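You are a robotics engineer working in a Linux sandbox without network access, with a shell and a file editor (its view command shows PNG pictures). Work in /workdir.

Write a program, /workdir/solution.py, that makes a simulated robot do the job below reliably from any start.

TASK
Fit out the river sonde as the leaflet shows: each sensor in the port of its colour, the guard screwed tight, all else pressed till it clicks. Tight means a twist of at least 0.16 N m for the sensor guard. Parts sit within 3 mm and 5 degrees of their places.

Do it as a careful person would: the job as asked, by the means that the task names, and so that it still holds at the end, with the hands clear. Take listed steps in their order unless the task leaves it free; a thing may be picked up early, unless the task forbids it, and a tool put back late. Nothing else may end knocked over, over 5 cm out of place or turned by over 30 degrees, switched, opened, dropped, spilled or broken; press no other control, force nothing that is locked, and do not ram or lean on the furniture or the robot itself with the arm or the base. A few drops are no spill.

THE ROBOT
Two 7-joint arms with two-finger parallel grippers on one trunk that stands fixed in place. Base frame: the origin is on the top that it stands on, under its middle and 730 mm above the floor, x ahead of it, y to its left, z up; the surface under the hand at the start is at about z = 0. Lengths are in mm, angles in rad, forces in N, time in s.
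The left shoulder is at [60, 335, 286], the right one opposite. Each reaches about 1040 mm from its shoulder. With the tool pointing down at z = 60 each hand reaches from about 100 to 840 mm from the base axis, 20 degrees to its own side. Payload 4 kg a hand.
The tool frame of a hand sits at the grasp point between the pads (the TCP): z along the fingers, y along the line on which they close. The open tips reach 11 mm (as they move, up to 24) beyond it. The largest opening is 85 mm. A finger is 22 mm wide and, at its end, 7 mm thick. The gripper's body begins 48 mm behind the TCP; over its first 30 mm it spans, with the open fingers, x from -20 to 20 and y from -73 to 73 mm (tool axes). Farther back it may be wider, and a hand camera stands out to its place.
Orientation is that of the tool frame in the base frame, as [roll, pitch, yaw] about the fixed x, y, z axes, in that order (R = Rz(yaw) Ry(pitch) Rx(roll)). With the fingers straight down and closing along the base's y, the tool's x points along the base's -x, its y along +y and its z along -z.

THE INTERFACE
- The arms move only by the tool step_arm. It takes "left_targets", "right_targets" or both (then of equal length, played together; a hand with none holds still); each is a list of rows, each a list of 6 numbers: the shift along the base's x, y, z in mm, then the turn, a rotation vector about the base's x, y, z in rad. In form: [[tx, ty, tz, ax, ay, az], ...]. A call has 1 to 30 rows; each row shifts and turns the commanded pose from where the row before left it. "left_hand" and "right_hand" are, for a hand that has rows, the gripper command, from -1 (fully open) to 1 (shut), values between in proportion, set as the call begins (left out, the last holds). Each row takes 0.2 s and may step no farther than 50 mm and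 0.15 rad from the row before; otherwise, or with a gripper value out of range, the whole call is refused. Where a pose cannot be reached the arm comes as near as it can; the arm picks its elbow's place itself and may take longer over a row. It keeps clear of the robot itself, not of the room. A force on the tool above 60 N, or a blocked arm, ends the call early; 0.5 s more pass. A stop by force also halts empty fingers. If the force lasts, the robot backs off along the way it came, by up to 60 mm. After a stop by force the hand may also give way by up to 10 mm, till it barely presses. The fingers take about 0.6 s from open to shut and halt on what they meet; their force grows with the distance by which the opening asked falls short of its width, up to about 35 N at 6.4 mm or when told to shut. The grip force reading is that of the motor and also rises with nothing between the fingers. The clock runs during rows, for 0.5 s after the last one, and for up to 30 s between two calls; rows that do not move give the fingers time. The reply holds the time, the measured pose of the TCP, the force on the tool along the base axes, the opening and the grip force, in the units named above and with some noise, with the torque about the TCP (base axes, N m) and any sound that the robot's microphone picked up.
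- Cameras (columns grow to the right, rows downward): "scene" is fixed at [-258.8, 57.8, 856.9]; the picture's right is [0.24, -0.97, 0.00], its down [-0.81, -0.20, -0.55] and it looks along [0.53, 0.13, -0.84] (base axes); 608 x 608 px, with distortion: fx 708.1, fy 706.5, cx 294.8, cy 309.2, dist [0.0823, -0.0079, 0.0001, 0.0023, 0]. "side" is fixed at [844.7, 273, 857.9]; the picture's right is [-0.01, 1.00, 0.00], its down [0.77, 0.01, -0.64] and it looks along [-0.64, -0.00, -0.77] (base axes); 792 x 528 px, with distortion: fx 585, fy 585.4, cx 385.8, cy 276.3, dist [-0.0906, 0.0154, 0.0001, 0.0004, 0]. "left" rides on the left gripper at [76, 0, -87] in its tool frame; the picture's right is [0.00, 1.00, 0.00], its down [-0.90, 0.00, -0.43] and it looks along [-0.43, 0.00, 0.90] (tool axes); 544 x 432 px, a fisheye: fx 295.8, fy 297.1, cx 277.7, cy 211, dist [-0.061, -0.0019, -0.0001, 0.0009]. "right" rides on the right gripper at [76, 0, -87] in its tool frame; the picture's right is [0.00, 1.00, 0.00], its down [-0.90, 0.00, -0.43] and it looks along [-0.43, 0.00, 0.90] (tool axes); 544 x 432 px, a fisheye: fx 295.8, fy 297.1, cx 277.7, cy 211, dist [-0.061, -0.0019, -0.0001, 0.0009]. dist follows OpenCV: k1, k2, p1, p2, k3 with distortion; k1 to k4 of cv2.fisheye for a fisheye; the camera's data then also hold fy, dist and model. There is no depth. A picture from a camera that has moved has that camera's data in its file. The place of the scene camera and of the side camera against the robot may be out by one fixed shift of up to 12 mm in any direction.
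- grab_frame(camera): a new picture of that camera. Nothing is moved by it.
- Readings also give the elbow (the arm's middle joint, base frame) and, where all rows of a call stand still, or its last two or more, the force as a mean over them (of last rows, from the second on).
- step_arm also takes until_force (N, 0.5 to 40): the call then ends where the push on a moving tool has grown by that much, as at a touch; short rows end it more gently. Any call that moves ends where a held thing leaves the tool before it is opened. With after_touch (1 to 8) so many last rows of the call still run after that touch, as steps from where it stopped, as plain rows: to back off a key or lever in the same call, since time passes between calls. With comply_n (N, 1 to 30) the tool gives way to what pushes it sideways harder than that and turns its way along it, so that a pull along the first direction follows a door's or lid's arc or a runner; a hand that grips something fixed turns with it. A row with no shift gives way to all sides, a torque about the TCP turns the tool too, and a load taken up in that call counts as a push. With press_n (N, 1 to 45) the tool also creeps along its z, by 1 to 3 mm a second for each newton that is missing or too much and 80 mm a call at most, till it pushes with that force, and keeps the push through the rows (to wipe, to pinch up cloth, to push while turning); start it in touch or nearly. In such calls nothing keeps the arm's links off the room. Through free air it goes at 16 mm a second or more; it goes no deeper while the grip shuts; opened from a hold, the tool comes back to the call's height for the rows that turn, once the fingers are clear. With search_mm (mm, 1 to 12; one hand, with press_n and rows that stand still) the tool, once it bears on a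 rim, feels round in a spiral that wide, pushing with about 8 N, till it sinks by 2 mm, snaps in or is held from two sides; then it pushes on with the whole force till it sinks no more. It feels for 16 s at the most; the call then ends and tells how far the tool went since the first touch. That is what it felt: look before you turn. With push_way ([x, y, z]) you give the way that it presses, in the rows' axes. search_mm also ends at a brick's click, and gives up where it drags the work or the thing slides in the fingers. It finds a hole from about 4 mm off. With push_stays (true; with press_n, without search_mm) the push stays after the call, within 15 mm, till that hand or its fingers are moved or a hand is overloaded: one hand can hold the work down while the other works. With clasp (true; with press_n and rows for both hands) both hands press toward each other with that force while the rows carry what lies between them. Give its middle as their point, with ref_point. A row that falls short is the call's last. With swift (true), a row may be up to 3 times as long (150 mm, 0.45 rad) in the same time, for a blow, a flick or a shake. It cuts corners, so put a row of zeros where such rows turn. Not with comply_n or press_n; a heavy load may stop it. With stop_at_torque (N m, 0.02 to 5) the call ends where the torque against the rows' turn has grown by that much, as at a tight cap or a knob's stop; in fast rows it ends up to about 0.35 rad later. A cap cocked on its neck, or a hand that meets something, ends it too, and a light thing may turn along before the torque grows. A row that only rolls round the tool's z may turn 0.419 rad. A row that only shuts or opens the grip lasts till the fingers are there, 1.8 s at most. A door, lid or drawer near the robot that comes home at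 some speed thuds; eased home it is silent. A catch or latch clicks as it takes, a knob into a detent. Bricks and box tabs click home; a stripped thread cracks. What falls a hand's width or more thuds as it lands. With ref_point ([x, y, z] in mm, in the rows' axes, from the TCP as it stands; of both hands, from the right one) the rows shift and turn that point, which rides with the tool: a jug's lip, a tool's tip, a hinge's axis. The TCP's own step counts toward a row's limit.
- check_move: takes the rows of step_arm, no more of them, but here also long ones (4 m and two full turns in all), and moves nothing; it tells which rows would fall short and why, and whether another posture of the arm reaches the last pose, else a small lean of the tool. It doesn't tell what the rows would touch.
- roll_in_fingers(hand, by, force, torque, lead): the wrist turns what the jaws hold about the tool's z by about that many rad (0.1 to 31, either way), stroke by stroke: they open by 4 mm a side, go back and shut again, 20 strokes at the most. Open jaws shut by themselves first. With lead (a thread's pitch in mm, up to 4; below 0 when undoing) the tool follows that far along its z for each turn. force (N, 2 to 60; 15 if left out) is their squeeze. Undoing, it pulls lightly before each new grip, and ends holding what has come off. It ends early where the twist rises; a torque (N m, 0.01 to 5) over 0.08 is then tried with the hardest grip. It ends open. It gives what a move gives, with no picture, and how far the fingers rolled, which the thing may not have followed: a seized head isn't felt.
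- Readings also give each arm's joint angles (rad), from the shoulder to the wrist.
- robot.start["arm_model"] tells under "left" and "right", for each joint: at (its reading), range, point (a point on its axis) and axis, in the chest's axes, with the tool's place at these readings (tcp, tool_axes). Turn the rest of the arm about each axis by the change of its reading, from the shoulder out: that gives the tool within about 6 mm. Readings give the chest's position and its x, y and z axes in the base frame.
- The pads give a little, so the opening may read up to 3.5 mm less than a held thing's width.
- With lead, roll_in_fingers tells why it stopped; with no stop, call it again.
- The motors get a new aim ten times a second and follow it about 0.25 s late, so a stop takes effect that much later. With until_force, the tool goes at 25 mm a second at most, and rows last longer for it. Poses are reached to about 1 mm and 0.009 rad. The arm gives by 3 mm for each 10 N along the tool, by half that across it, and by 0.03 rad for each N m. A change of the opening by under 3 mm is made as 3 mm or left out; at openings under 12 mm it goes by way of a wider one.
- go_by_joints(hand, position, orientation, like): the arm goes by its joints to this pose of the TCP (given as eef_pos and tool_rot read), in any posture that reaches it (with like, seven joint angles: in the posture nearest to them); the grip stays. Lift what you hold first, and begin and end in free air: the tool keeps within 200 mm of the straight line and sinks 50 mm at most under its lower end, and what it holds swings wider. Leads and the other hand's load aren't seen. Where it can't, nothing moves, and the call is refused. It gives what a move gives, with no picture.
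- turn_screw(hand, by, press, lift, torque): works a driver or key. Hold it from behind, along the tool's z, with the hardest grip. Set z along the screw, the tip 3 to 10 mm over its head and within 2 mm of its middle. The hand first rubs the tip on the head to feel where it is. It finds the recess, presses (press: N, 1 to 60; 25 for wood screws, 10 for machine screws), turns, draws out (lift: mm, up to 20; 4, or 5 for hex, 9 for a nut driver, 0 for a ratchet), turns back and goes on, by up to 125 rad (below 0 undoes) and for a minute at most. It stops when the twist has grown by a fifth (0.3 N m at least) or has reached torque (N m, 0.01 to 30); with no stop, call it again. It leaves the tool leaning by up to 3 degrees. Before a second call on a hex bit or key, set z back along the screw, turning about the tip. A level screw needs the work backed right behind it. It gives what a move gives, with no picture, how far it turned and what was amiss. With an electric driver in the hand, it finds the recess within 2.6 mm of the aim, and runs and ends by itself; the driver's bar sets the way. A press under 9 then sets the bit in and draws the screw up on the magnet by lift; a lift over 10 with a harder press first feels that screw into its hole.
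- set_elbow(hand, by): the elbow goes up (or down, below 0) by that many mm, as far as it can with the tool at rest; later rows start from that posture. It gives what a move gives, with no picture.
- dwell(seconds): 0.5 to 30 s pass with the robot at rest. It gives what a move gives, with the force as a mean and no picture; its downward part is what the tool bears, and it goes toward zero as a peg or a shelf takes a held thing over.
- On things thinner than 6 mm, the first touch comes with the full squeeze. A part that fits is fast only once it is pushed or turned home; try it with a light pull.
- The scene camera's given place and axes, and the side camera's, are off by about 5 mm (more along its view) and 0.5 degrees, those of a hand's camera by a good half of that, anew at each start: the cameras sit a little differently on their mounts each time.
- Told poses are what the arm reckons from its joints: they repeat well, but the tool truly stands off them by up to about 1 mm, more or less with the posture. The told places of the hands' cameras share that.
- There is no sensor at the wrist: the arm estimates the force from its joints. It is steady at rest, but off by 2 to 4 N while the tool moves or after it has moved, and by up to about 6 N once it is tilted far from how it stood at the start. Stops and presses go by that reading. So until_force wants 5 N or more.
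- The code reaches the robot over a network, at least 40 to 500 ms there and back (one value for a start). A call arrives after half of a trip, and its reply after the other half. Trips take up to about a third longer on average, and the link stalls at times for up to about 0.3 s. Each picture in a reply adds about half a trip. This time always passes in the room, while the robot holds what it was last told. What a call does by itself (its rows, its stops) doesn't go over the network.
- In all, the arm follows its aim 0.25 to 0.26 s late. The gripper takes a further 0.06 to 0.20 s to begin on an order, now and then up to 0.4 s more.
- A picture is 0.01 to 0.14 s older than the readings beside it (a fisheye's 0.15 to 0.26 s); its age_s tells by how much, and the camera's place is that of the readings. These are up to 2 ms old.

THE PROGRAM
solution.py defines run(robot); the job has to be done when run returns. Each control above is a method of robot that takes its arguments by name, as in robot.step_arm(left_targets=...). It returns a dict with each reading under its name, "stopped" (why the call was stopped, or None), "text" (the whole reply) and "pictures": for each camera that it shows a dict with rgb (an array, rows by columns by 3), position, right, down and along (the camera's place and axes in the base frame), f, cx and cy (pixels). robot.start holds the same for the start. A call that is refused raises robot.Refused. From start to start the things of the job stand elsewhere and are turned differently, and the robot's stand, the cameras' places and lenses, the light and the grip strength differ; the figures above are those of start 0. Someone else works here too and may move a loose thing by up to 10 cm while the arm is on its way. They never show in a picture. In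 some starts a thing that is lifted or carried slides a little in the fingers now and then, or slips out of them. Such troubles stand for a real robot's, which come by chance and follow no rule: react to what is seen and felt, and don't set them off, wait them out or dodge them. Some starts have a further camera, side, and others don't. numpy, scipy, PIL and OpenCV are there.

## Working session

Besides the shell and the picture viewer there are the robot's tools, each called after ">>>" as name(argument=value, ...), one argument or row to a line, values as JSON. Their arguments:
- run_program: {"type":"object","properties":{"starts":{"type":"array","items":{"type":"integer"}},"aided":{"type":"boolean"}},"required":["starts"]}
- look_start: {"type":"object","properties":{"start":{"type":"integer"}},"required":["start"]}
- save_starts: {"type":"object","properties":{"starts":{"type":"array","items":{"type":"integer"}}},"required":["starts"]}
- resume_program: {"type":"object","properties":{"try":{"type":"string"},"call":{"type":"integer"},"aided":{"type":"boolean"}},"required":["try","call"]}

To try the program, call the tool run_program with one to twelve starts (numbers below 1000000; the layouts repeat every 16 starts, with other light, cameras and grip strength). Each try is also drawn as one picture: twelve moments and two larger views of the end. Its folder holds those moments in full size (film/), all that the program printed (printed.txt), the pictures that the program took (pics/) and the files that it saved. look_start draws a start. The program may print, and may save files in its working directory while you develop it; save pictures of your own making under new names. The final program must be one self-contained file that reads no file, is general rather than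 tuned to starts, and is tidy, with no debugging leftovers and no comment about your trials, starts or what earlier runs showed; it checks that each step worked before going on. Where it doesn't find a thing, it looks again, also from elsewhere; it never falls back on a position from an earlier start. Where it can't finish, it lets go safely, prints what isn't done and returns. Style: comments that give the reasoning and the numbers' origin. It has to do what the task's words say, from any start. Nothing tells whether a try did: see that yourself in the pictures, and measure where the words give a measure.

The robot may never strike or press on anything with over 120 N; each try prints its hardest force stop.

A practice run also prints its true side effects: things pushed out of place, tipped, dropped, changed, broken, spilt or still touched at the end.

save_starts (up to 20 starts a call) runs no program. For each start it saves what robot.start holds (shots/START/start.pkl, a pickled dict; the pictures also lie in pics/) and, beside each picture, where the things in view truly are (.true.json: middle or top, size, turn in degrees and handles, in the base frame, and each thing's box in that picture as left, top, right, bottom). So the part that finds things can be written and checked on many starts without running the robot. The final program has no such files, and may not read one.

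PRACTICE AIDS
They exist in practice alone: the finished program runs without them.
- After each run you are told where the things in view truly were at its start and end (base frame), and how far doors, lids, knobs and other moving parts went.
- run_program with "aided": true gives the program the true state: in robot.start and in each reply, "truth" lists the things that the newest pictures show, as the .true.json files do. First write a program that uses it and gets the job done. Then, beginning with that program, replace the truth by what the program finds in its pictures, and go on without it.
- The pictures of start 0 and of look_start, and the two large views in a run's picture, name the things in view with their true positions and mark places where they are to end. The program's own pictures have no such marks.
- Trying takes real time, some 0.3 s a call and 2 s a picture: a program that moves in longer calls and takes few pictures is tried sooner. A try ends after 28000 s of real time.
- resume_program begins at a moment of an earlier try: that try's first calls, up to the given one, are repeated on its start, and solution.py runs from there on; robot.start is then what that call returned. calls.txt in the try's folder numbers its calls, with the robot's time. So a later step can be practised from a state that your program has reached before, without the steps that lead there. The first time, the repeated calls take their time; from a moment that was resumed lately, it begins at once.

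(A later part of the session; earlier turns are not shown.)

```bash
cd /workdir && sed -n 710,972p src/50_job.py
```

```text
        self.let_go(opening)
        self.arm.move(*backed(self.arm.aim, 70))

    def bare_spots(self, count):
        """The best places near the sonde where the bench was seen to be plain for 45 mm all round
        and nothing tall is near, and what speaks against each."""
        area = Area(self.views, self.sonde[0][:2], 300, 48, cell=3)
        plain = area.layer(lambda rgb: 1 - np.linalg.norm(grain(rgb), axis=-1), 0.0)
        plain = cv2.erode(cv2.GaussianBlur(plain, (0, 0), 1), cv2.getStructuringElement(cv2.MORPH_ELLIPSE, (31, 31)))
        spots, plain = area.points[16::16, 16::16].reshape(-1, 3), plain[16::16, 16::16].ravel()
        gap = self.room.distance(spots, ("bench",))
        # An arm is handiest some 420 mm from its shoulder's column.
        reach = np.linalg.norm((spots - self.arm.chain.shoulder)[:, :2], axis=1)
        cost = (4 * np.clip(0.7 - plain, 0, None) + np.clip(110 - gap, 0, None) / 30 + np.abs(reach - 420) / 200
                + np.linalg.norm(spots - self.sonde[0], axis=1) / 300 + 5 * (spots[:, 0] < 150) + 10 * (gap < 55))
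        best = np.argsort(cost)[:count]
        print("spots", spots[best[:4], :2].round().tolist(), plain[best[::5]].round(2), cost[best[::5]].round(1))
        return spots[best], cost[best]

    def set_aside(self, name):
        """Moves the held part to a bare spot, and leaves it so that it can then be taken and put on."""
        (spots, costs), angles = self.bare_spots(30), np.arange(0, 360, 30) * DEG
        against = np.repeat(costs, len(angles))
        poses = [at_rest(name, spot, level(angle) + self.source[1][2, 2] * UP) for spot in spots for angle in angles]
        if name == "sinker":
            poses = [(base, axes @ spin(UP * angle)) for (base, axes), angle in zip(poses, itertools.cycle(angles))]
        self.set_down(name, poses, against + self.ease(name, poses, True))
        self.leave(self.grip.wide)

    def turn_over(self):
        """Tumbles the sinker upright by way of its rim. Before each quarter turn the
        fingers open just enough to swing back round it, so it can't roll away."""
        def swing(tool):
            heading, lean = heading_and_lean(tool[1])
            leans = np.r_[np.linspace(lean, TUMBLE_LEANS[0], 6)[1:], TUMBLE_LEANS[1:]]
            return tumbling(tool[0] + TUMBLE_AT * tool[1][:, 2], heading, SINKER_H / 2, leans)

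        # The wrist sweeps 200 mm to either side, and few places leave room for that.
        (spots, costs), angles = self.bare_spots(80), np.arange(0, 360, 20) * DEG
        poses = [end_for_end((spot, spin(UP * angle)), SINKER_H) for spot in spots for angle in angles]
        try:
            arm, middle = self.arm, self.set_down("sinker", poses, np.repeat(costs, len(angles)), swing)[0]
        except NoWay:
            self.cramped = self.arm
            return self.set_aside("sinker")
        heading, lean = heading_and_lean(arm.pose[1])
        del self.loose["sinker"]
        for start, end in ((SINKER_H / 2, SINKER_R), (SINKER_R, SINKER_H / 2)):
            self.let_go(2 * SINKER_R + 8)
            arm.glide(tumbling(middle, heading, start + 0.5, np.linspace(lean, TUMBLE_LEANS[0], 7)))
            arm.settle(*tumbling(middle, heading, start + 0.5, TUMBLE_LEANS[:1])[0])
            arm.grip(0)
            self.check_hold("sinker")
            # Its edge swings round at 32 mm from its middle.
            arm.glide(tumbling(middle, heading, 40, TUMBLE_LEANS))
            lean = TUMBLE_LEANS[-1]
            arm.reach(arm.aim[0] + tumbling(middle, heading, end + 0.5, [lean])[0][0] - arm.pose[0])
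        self.note("sinker", at_rest("sinker", middle, UP))
        self.leave(85)

    # ---- Putting it on ----------------------------------------------------

    def base_z(self):
        return in_room(self.arm.pose, self.hold)[0][2]

    def down_to(self, z):
        """The aim that brings the part's base straight down to this height."""
        return self.arm.aim[0] + (z - self.base_z()) * UP

    def tap(self, name, angle, offset):
        """Lowers the part gently onto its place, `offset` aside, and says whether it went in."""
        arm, part = self.arm, PARTS[name]
        base, axes = self.seat(arm, name, angle)
        side = arm.pose[1][:, 1]
        base = base + offset[0] * np.cross(side, UP) + offset[1] * side
        # A part that misses is stopped on the rim, this far over its seat.
        rim = SPIGOT_H if name == "sinker" else FACE_Z - part.seat
        arm.settle(*tool_for((at_height(base, part.above), axes), self.hold))
        if arm.reach(self.down_to(part.seat + rim + 7)):
            arm.settle(*tool_for((at_height(base, part.seat + rim + 7), axes), self.hold))
            arm.creep(self.down_to(part.seat - 12), 5.5, 1)
        print("touch", name, round(self.base_z() - part.seat, 1), offset, arm.clicked)
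        self.check_hold(name)
        return arm.clicked or self.base_z() < part.seat + 0.55 * rim

    def put_on(self, name):
        arm, part = self.arm, PARTS[name]
        angles, options, against = self.ways_on(arm, name, self.hold)
        angle = angles[arm.go_to_best(options, np.minimum(against, 5))]
        arm.clicked = False
        for k, offset in enumerate(TAPS):
            self.measure_hold(name, knocked=k > 0)
            if self.tap(name, angle, offset):
                break
            arm.move(self.down_to(part.above), mm=15)
        else:
            raise Trouble("the %s does not go in" % label(name))
        self.placed.append(name)
        # The weakest grip passes on about 25 N; a stiffer catch is pressed from above.
        if name != "guard" and not arm.clicked:
            arm.creep(self.down_to(part.seat - 8), 20, 1)
            print("push", name, round(self.base_z() - part.seat, 1), arm.clicked)
        self.note(name, self.seat(arm, name, angle))
        self.leave(part.release)

    def press(self, name):
        """Presses a part that stands in its place with the shut fingertips."""
        top = PARTS[name].seat + PARTS[name].length + FINGERTIPS
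        arm = self.over(name, top + 8, 0)
        arm.creep(arm.aim[0] - 30 * UP, 36, 1)
        proud = arm.pose[0][2] - top
        print("press", name, round(proud, 1), arm.clicked)
        arm.move(*raised(arm.aim, 60))
        if proud < -5:
            self.placed.remove(name)
            del self.room.things[name]
            raise Trouble("the %s is not in its place" % label(name))
        # No catch takes over 30 N, so one that is silent now and lets the part sit flush had clicked before.
        if not arm.clicked and abs(proud) > 0.9:
            raise Trouble("the %s does not click" % label(name))

    def over(self, name, z, opening):
        """Brings a hand straight down over a part on the sonde, to this height."""
        for arm in (self.arm, self.arm.other):
            tools = [(at_height(port(arm.sonde, name), z), tool_axes(heading * DEG)) for heading in range(0, 360, 15)]
            options = [[raised(tool, 70), tool] for tool in tools]
            cost, postures = arm.rate(options, ignore=(name,))
            if np.isfinite(cost.min()):
                break
        self.use(arm)
        # The wrist may have to roll both ways, so its last joint should be near its middle.
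        tool = tools[arm.go_to_best(options, np.abs(postures[:, 6]) / 2, opening=opening, ignore=(name,))]
        if not arm.reach(arm.aim[0] + tool[0] - arm.pose[0]):
            raise Trouble("the fingers met the %s too soon" % label(name))
        arm.settle(*tool)
        return arm

    def guard_height(self):
        """Where the guard's foot is on the sonde, from its outline."""
        pose = at_height(self.arm.sonde[0], (GUARD_REST_Z + GUARD_HOME_Z) / 2), np.eye(3)
        share, pose, _ = fit_part("guard", [self.arm.look()], pose, pose[0], np.eye(3),
                                  [0.3, 0.3, 6, EXACT, EXACT, EXACT], (8, 4, 2))
        print("guard", round(share, 2), pose[0].round(1))
        return pose[0][2] if share > 0.25 else np.inf

    def screw(self):
        """Takes the guard by its top band from above and screws it down."""
        arm = self.over("guard", GUARD_REST_Z + GUARD_LEN - 1, 85)
        # One call rolls some two and a half turns, and the thread has three.
        for _ in range(3):
            reply = arm.call("roll_in_fingers", hand=arm.side, by=31, torque=0.25, lead=THREAD_PITCH)
            arm.aim = arm.pose
            print("roll", reply["stopped"])
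            if reply["stopped"]:
                break
        else:
            raise Trouble("the guard turns without coming tight")
        # A last twist, well over the 0.16 N m asked, makes sure. The open hand first gets room for it.
        if arm.chain.high[6] - arm.chain.signs[6] * arm.q[6] < 0.6:
            arm.step([[0, 0, 0, 0, 0, 0.1]] * 6, opening=85)
        arm.grip(0)
        reply = arm.step([[0, 0, 0, 0, 0, -0.02]] * 25, stop_at_torque=0.5)
        print("tight", reply["stopped"], reply[arm.side + "_ft_torque"])
        arm.grip(85)
        arm.move(*raised(arm.aim, 75))
        if not reply["stopped"] or self.guard_height() > GUARD_HOME_Z + 3:
            raise Trouble("the guard does not come tight on the sonde's shoulder")
        self.note("guard", (at_height(arm.sonde[0], GUARD_HOME_Z), np.eye(3)))

    # ---- The whole ----------------------------------------------------------

    def back_off(self, name):
        """After a trouble: straight up into free air, and whatever is still held goes back."""
        arm = self.arm
        if name in self.loose:
            self.in_vain.append(along_part(self.loose.pop(name), PARTS[name].length / 2))
        if self.hold is not None and not self.holding():
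            base = in_room(arm.pose, self.hold)[0]
            self.hold, arm.hand, self.last_seen[name] = None, OPEN_HAND, at_height(base, 0)
            # Over a hole the wiper may well have dropped straight in, and it shows little from afar there.
            for hole in (self.source, self.seat(arm, name, 0.0)):
                if name == "wiper" and upright(hole) and np.linalg.norm((base - hole[0])[:2]) < 30:
                    self.note(name, hole)
        if self.hold is None and arm.opening > 2:      # it may have caught something by mistake
            arm.grip(max(arm.opening, PARTS[name].release))
        arm.move(at_height(arm.pose[0], max(arm.pose[0][2], 290)), mm=15)
        if self.hold is not None:
            turns = spin(np.arange(0, 360 if upright(self.source) else 1, 30)[:, None] * DEG * UP)
            self.set_down(name, [(self.source[0], self.source[1] @ turn) for turn in turns])
            self.leave(self.grip.wide)

    def advance(self, name):
        """Takes a part as far as one grip can, and says whether it is then fitted."""
        if name not in self.placed and name not in self.loose:
            self.seek(name)
        if name not in self.placed:
            try:
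                onward = self.grasp(name)
            except NoGrip:
                self.drag(name)
                return False
            self.lift(name)
            if not onward:
                self.set_aside(name)
                return False
            if name == "sinker" and not upright(self.source):
                self.turn_over()
                return False
            if name != "guard" and not upright(self.source):
                self.hand_over(name)
            self.put_on(name)
        if name == "guard":
            self.screw()
        elif not self.arm.clicked:
            self.press(name)
        self.arm.clicked = self.arm.other.clicked = False
        return True

    def attempt(self, name):
        troubled, sweeps = False, 0
        for _ in range(ROUNDS):
            try:
                if troubled:
                    self.back_off(name)
                troubled = False
                if self.advance(name):
                    return self.done.append(name)
            except (Trouble, ValueError) as trouble:      # the latter from a fit that has nothing to go by
                print("Trouble:", trouble)
                troubled, sweeps = True, sweeps + isinstance(trouble, Unseen)
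                if sweeps == SWEEPS:
                    break
        self.give_up(name)
        raise Trouble("the %s could not be fitted" % label(name))

    def give_up(self, name):
        """Leaves the hand empty and clear. A part that can't go back is lowered onto what is beneath it."""
        try:
            self.back_off(name)
        except Trouble:
            if self.hold is not None:
                self.arm.creep(self.down_to(0))
                self.let_go(self.grip.wide)
                self.arm.move(*raised(self.arm.aim, 100))

    def work(self):
        views = self.first_look()
        for arm in self.arms[::-1]:
            views += self.measure_sonde(arm)
        self.take_stock(views)
        for name in PARTS:
            self.attempt(name)
        self.arm.move(*raised(self.arm.aim, 60))


def run(robot):
    job = Job(robot)
    try:
        job.work()
    except Trouble as trouble:
        print("Stopped:", trouble)
    left = [label(name) for name in PARTS if name not in job.done]
    print("Not fitted: " + ", ".join(left) if left else "The sonde is fitted out.")
```

```bash
cd /workdir && cat src/30_find.py
```

```text
# --------------------------------------------------------------------------
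# Finding things. A part's pose is (base, axes): the base is the middle of the
# end that goes on first, z runs from there along the part, and the wiper's x
# is the way its brush points. A search gives a score, 1 at the very best, and
# a rough pose; a fit makes that exact.
# --------------------------------------------------------------------------
# The ports as the leaflet shows them from above, by their bearing from the way the brush points.
PORT_BEARINGS = {"red": 45 * DEG, "blue": 135 * DEG, "green": -135 * DEG, "yellow": -45 * DEG}
ORIGIN = np.zeros(3)


def port(sonde, name):
    middle, angle = sonde
    return middle + (PORT_R * level(angle + PORT_BEARINGS[name]) if name in COLOURS else 0)


def pointing(axis):
    """The axes of a part whose top is that way; its y is level."""
    return spin(UP * bearing(axis)) @ spin([0, np.arccos(np.clip(axis[2], -1, 1)), 0])


def upright(pose):
    return bool(pose[1][2, 2] > 0.8)


def along_part(pose, mm):
    return pose[0] + mm * pose[1][:, 2]


def end_for_end(pose, length):
    return along_part(pose, length), pose[1] @ np.diag([1.0, -1, -1])


def slot(holder, k):
    """The holder has four holes for sensors and then a narrower one for the wiper."""
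    middle, angle = holder
    return at_height(middle + (k - 2) * HOLDER_PITCH * level(angle), HOLDER_FLOOR)


def search_leaflet(area, facing_angle):
    """By its outline: paper within, none before its lower edge or past its slanted sides."""
    def paper(z):
        return np.clip(area.layer(cream, z), -0.1, 0.45)

    along, half = np.arange(-200, 201, 4), LEAFLET_W / 2
    stencils = [(paper(2.0), (patch([4, 8], along), 1.2), (patch([-6, -10], along), -1.2))]
    for z in (20.0, 60.0, 100.0, 140.0):
        stencils.append((paper(z), (patch([LEAFLET_LEAN * z], [6 - half, half - 6]), 0.25),
                         (patch([LEAFLET_LEAN * z], [-10 - half, half + 10]), -0.25)))
    score, foot, angle = area.match(stencils, facing_angle + np.arange(-44, 45, 2) * DEG, blur=3)
    return score, (foot, level(angle))


def search_sonde(area):
    stencils = [(area.layer(coloured(c), RING_Z), (port((ORIGIN, 0.0), c) + ring(RING_R - 2), 0.25)) for c in COLOURS]
    score, middle, angle = area.match(stencils, np.arange(-180, 180, 10) * DEG)
    return score, (middle + RING_Z * UP, angle)


def sleeve_layer(area, colour, z=HOLDER_FLOOR):
    return np.mean([area.layer(coloured(colour), z + s) for s in (40.0, 54.0, 68.0)], axis=0)


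def search_holder(area, filled):
    """By its five holes. A sensor shows a sleeve from the side and a black cap from
    above, the wiper a cream head, and an empty hole is a black dot."""
    sleeves = np.max([sleeve_layer(area, colour) for colour in COLOURS], axis=0)
    caps, holes = area.layer(dark, HOLDER_FLOOR + SENSOR_LEN), area.layer(dark, HOLDER_Z)
    head = np.clip(area.layer(cream, HOLDER_FLOOR + WIPER_LEN), -0.2, 0.6)
    stencils = []
    for layer, slots, within, around in ((sleeves, [k for k in range(4) if filled[k]], 0.2, -0.1),
                                         (caps, [k for k in range(4) if filled[k]], 0.12, -0.12),
                                         (head, [4] if filled[4] else [], 0.2, -0.2),
                                         (holes, [k for k in range(5) if not filled[k]], 0.2, -0.2)):
        centres = [at_height(slot((ORIGIN, 0.0), k), 0) for k in slots]
        if centres:
            stencils.append((layer, *[(c + ring(2.5), within) for c in centres],
                             *[(c + ring(12), around) for c in centres]))
    score, middle, angle = area.match(stencils, np.arange(-180, 180, 4) * DEG)
    return score, (middle, angle)


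def sort_sensors(area, holder):
    """Which colour stands in which of the holder's holes."""
    near = [np.linalg.norm((area.points - slot(holder, k))[..., :2], axis=-1) < 8 for k in range(4)]
    votes = {colour: [layer[cells].mean() for cells in near]
             for colour in COLOURS for layer in [sleeve_layer(area, colour)]}
    return list(max(itertools.permutations(COLOURS), key=lambda order: sum(votes[c][k] for k, c in enumerate(order))))


def search_sensor(area, colour, z):
    """Upright, with its base at this height."""
    sleeve, cap = sleeve_layer(area, colour, z), area.layer(dark, z + SENSOR_LEN)
    score, place, _ = area.match([(sleeve, (ring(4), 0.7)), (cap, (ring(4), 0.3), (ring(9), -0.3))], blur=1)
    return score, (place + z * UP, np.eye(3))


def search_wiper(area, z):
    """Upright: a cream disc with a cream arm, and grey beside them."""
    hub, brush = (np.clip(area.layer(cream, z + s), -0.2, 0.7) for s in (WIPER_LEN, BRUSH_TOP))
    stencils = [(hub, (ring(4.5), 0.7), (ring(10), -0.7)),
                (brush, (patch(range(10, 21), [-1, 1]), 0.5), (patch(range(10, 21), [-6, 6]), -0.5))]
    score, place, angle = area.match(stencils, np.arange(-180, 180, 6) * DEG, blur=1)
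    axes = spin(UP * angle) @ spin([0, WIPER_SAG * (z < HOLDER_Z), 0])
    return score, (place + (z + WIPER_LEN) * UP - WIPER_LEN * axes[:, 2], axes)


def search_guard(area):
    """Lying on the bench: a black oblong with light all round. Its ends are told apart later."""
    along, aside = np.arange(-56, 57, 4), np.arange(-24, 25, 4)
    stencil = (area.layer(dark, GUARD_R), (patch(along, aside), 1), (patch(along, [-39, -35, 35, 39]), -0.8),
               (patch([-80, -74, 74, 80], aside), -0.4))
    score, middle, angle = area.match([stencil], np.arange(0, 180, 6) * DEG)
    return score, (middle + GUARD_R * UP - GUARD_LEN / 2 * level(angle), pointing(level(angle)))


def search_sinker(area):
    """Upright on the bench: edges square to the radius, all round its face."""
    ways, rim = area.layer(grain, SINKER_H), ring(SINKER_FACE_R, 72)
    double = level(2 * bearing(rim.T))
    score, middle, _ = area.match([(ways[..., k].copy(), (rim, double[:, k])) for k in (0, 1)], blur=1.5)
    return score, (middle, np.eye(3))


def marks_of(name):
    """What a part shows however it lies, as pairs of points: (weight, feature, within, without), the feature
    being 1 within, and 0 without if that is given. Its z runs along it, its y away from the eye."""
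    def sides(within, without, low, high):
        zs = np.linspace(low, high, 2 + (high - low) // 16)
        return [np.array([(side * x, 0.0, z) for side in (1, -1) for z in zs]) for x in (within, without)]

    def ends(radius, *pairs):
        return np.array(pairs, float).T[..., None] * UP - [0, radius, 0]

    def hub(rgb):
        return (np.log(rgb.min(-1) + 0.05) + 3 * np.clip(rgb[..., 0] - rgb[..., 2], -0.1, 0.1)) / 0.3

    def steel(rgb):
        return -np.log(light(rgb) + 0.05) / 0.12      # round steel has dark flanks under any light

    def patterned(rgb):
        return np.maximum(np.linalg.norm(grain(rgb), axis=-1), dark(rgb))

    if name in COLOURS:
        tint = coloured(name)
        return [(0.55, tint, *sides(2, 11, 33, 71)), (0.25, tint, *ends(5, (33, 24), (71, 79))),
                (0.2, dark, *ends(5, (78, 21)))]
    if name == "wiper":
        return [(0.2, hub, *sides(3, 12, 96, 98)), (0.2, hub, *ends(5, (97, 110), (92, 78))),
                (0.3, steel, *sides(3, 7.5, 14, 72)), (0.3, steel, *sides(3, 0, 14, 72))]
    if name == "guard":
        return [(0.7, dark, *sides(24, 36, 6, 116)), (0.3, dark, *ends(0, (10, -20), (112, 142)))]
    # The rim of whichever face is up, with the pairs along the edge, and a plain face within it.
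    rim, radial = circle(SINKER_H * UP, UP, (SINKER_FACE_R + SPIGOT_FACE_R) / 2, 20)
    face = rim - np.tile([[8], [16]], (10, 1)) * radial
    return [(1.0, grain, rim, rim + np.cross(UP, radial)), (-0.7, patterned, face)]


def search_fallen(views, name, length, place, reach, likely=()):
    """A part in any attitude near a place: random poses, and the likely ones,
    are bred toward its marks. They are handled as rows of middle and axis."""
    marks, random, n = marks_of(name), np.random.default_rng(0), 40000 if reach < 50 else 200000
    pictures = [{feature: feature(view.rgb) for feature in {mark[1] for mark in marks}} for view in views]

    def scores(poses, blur):
        total, axis = 0, unit(poses[:, 3:])
        for view, picture in zip(views, pictures):
            aside = unit(np.cross(axis, poses[:, :3] - view.place))
            axes = np.stack([aside, np.cross(aside, axis), axis], 1)
            pixels_per_mm = view.f[0] / np.linalg.norm(view.place - place)
            for weight, feature, *pair in marks:
                blurred = cv2.GaussianBlur(picture[feature], (0, 0), blur * pixels_per_mm)
                pixels = [view.pixels(poses[:, None, :3] + (points - length / 2 * UP) @ axes) for points in pair]
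                value, clear = view.at(pixels[0], blurred)
                if feature is grain:
                    du, dv = np.moveaxis(unit(pixels[1] - pixels[0]), -1, 0)
                    value = value[..., 0] * (dv * dv - du * du) - value[..., 1] * 2 * du * dv
                elif len(pair) > 1:
                    value = value - view.at(pixels[1], blurred)[0]
                total = total + weight * (np.clip(value, -1, 1) * clear).mean(1) / len(views)
        # Nothing is under the bench, and seen edge-on any straight edge would pass for the sinker.
        total += np.minimum(poses[:, 2] - length / 2 * np.abs(axis[:, 2]), 0) / 20
        return total - (name == "sinker") * (axis[:, 2] < 0.8)

    # Most things come to rest flat and low, but some lean or land on others.
    flat = np.array([0.15, 0.15, 0]) if name == "sinker" else np.array([1, 1, 0.2])
    axis = unit(random.normal(size=(n, 3)) * np.where(random.random((n, 1)) < 0.8, flat, 1) + UP * (name == "sinker"))
    low = length / 2 * np.abs(axis[:, 2]) + (GUARD_R if name == "guard" else 0)
    rise = random.exponential(np.where(random.random(n) < 0.8, 10, 60))
    middle = place + random.uniform(-reach, reach, (n, 3))
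    poses = np.c_[middle[:, :2], middle[:, 2] if reach < 50 else low + rise, axis]
    poses = np.vstack([poses] + [np.r_[base + length / 2 * axes[:, 2], axes[:, 2]] for base, axes in likely])
    for scatter, keep in ((5, 2000), (4, 1000), (3, 500), (2, 300), (1.4, 200), (1, 100), (0.6, 100)):
        score = np.concatenate([scores(some, scatter / 2.5) for some in np.array_split(poses, len(poses) // 20000 + 1)])
        best = poses[np.argsort(-score)[:keep]]
        steps = random.normal(0, scatter, (15, keep, 6)) / [1, 1, 1, 40, 40, 40]
        poses = np.vstack([best, *(best + steps)])
    axis = unit(best[0, 3:])
    return score.max(), (best[0, :3] - length / 2 * axis, pointing(axis))


def outlines_of(name, view, pose, guess, held):
    """The edges that a part shows to a view. Which they are goes by the guess, so it holds throughout a fit."""
    base, (front, side, axis) = pose[0], pose[1].T
    along, stands = (view.place - guess[0]) @ guess[1][:, 2], upright(guess)

    def rod(radius):
        return view.place, base, axis, radius

    # Capped, or the bright plate's edge would outdo that of a black thing beside it.
    black = Edge(lambda rgb: -np.minimum(light(rgb), 0.85), 0.03)
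    if name in COLOURS:
        free = held or not stands      # else the holder hides the start of its sleeve
        sleeve, low = Edge(tinted(name), 0.015), SLEEVE[0] if free else HOLDER_Z - HOLDER_FLOOR + 4
        lines = [(sleeve, flanks(*rod(SENSOR_R), low + 2, SLEEVE[1] - 2)), (sleeve, arc(*rod(SENSOR_R), SLEEVE[1], 1))]
        lines.append((sleeve, arc(*rod(SENSOR_R), low, -1)) if free else
                     (black, arc(*rod(SENSOR_R), SENSOR_LEN, 1, 22, far=True)))
    elif name == "wiper" and (along < BRUSH_LOW or not stands):
        # On the bench the shaft's flanks are dark, which tells them from the edges of its highlight.
        steel, hub = Edge(lambda rgb: -light(rgb), 0.01, held or stands), Edge(cream, 0.04)
        lines = [(steel, flanks(*rod(SHAFT_R), 14, 78, 12)),
                 (hub, arc(*rod(HUB_R), BRUSH_LOW, -1, far=along < BRUSH_LOW))]
        if not held:
            lines += [(hub, flanks(*rod(HUB_R), BRUSH_TOP + 2, WIPER_LEN - 2, 6)),
                      (hub, arc(*rod(HUB_R), WIPER_LEN, 1, far=along > WIPER_LEN))]
    elif name == "wiper":
        end = base + BRUSH_LOW * axis + BRUSH_REACH * front
        lines = [(Edge(light, 0.03, True), arc(*rod(HUB_R - 0.5), WIPER_LEN, 1, far=True)),
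                 (Edge(light, 0.05), line(end - 2 * side, end + 2 * side, front))]
        for way in (side, -side):
            # Where a side of the brush's arm shows, the outline is its lower edge.
            shows = (view.place - base) @ way > BRUSH_WIDTH / 2
            corner = end + BRUSH_WIDTH / 2 * way + (0 if shows else BRUSH_TOP - BRUSH_LOW) * axis
            lines.append((Edge(light, 0.02, True), line(corner - 8 * front, corner, way, 10)))
    elif name == "guard":
        foot = [flanks(*rod(RIB_R), 3, TOP_BAND - 3, 8), arc(*rod(GUARD_R), 0, -1, 15, far=along < 0)]
        top = [flanks(*rod(RIB_R), GUARD_LEN - TOP_BAND + 3, GUARD_LEN - 3, 8),
               arc(*rod(GUARD_R), GUARD_LEN, 1, 15, far=along > GUARD_LEN)]
        # In the hand, the end away from the camera is behind the gripper.
        lines = [(black, outline) for outline in (foot + top if not held else foot if along < GUARD_LEN / 2 else top)]
    else:
        steel = Edge(light, 0.008, True)
        height, radius = (SINKER_H, SINKER_FACE_R) if axis[2] > 0 else (0.0, SPIGOT_FACE_R)
        lines = [(steel, circle(base + height * axis, axis, radius, 48)),
                 (steel, arc(*rod(SINKER_R), SPIGOT_H, -1, 15))]
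    return [(view, edge, *outline) for edge, outline in lines]


def brush_turn(view, pose):
    """How far the wiper has spun from this pose. Its shaft has edges like those of
    the brush's arm, so the arm is sought by its yellow tint, which holds in shadow."""
    def tint(ys, angle):
        points = (patch(np.arange(12, BRUSH_REACH, 0.5), ys) + BRUSH_TOP * UP) @ (pose[1] @ spin(UP * angle)).T
        rgb = view.at(view.pixels(pose[0] + points[None]))[0]
        return np.mean((light(rgb) - rgb[..., 2]) / (light(rgb) + 0.1))

    on, beside = np.linspace(-2.5, 2.5, 7), [-4.5, -3.5, 3.5, 4.5]
    return max(np.arange(-40, 41) * DEG, key=lambda angle: tint(on, angle) - tint(beside, angle))


def fit_part(name, views, pose, pivot, axes, spread, reaches, held=False):
    """Fits a pose that may shift along the given axes and turn round them at the pivot."""
    def moved(x):
        turn = spin(axes @ x[3:])
        return pivot + axes @ x[:3] + turn @ (pose[0] - pivot), turn @ pose[1]

    def outlines(x):
        return [outline for view in views for outline in outlines_of(name, view, moved(x), pose, held)]

    x, share = fit(outlines, spread, reaches)
    return share, moved(x), x


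def calibrate(arm, views, sonde):
    """Finds the camera's error on its mount together with the sonde's place, from
    the ports' rings as seen from several sides. Returns the share that fits."""
    def outlines(x):
        arm.mount, arm.sonde = x[:6], (sonde[0] + x[6:9], sonde[1] + x[9])
        return [(view, Edge(tinted(c), 0.02), *circle(port(arm.sonde, c), UP, RING_R + x[10], 16))
                for view in views for c in COLOURS]

    # The mount is said to be off by about 3 mm and 0.3 degrees; the face's height is known.
    x, share = fit(outlines, [3, 3, 4] + [0.3 * DEG] * 3 + [10, 10, 0.3, 10 * DEG, 0.3], (12, 6, 3, 2))
    outlines(x)
    return share


def cap_on_top(views, pose):
    """A sensor's pose, right way round: its sleeve looks alike both ways, but the cap is darker than the steel."""
    def lightness(pose):
        cap, axis = along_part(pose, (SLEEVE[1] + SENSOR_LEN) / 2), pose[1][:, 2]
        total = 0
        for view in views:
            surface = cap + SENSOR_R * facing(view.place, cap, axis, SENSOR_R, np.linspace(-0.4, 0.4, 7))
            total += np.log(light(view.at(view.pixels(surface[None]))[0]) + 0.05).mean()
        return total

    return min(pose, end_for_end(pose, sum(SLEEVE)), key=lightness)


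def right_way_round(views, pose):
    """The guard's pose with the longer band at its base. At 27 mm from an end the short
    band has given way to windows, while the long one still looks as it does at 20."""
    base, axis, change = pose[0], pose[1][:, 2], np.zeros(2)
    for view in views:
        surface = base + GUARD_R * facing(view.place, base, axis, GUARD_R, np.linspace(-0.8, 0.8, 49))
        for k, (end, inward) in enumerate(((0, 1), (GUARD_LEN, -1))):
            strips = (surface[:, None] + (end + inward * s[:, None]) * axis for s in (np.r_[19:23], np.r_[26:29]))
            band, between = (np.log(light(view.at(view.pixels(strip))[0]) + 0.1).mean(1) for strip in strips)
            change[k] += np.abs(gaussian_filter1d(between - band, 1.0)).mean()
    return pose if change[0] < change[1] else end_for_end(pose, GUARD_LEN)
```

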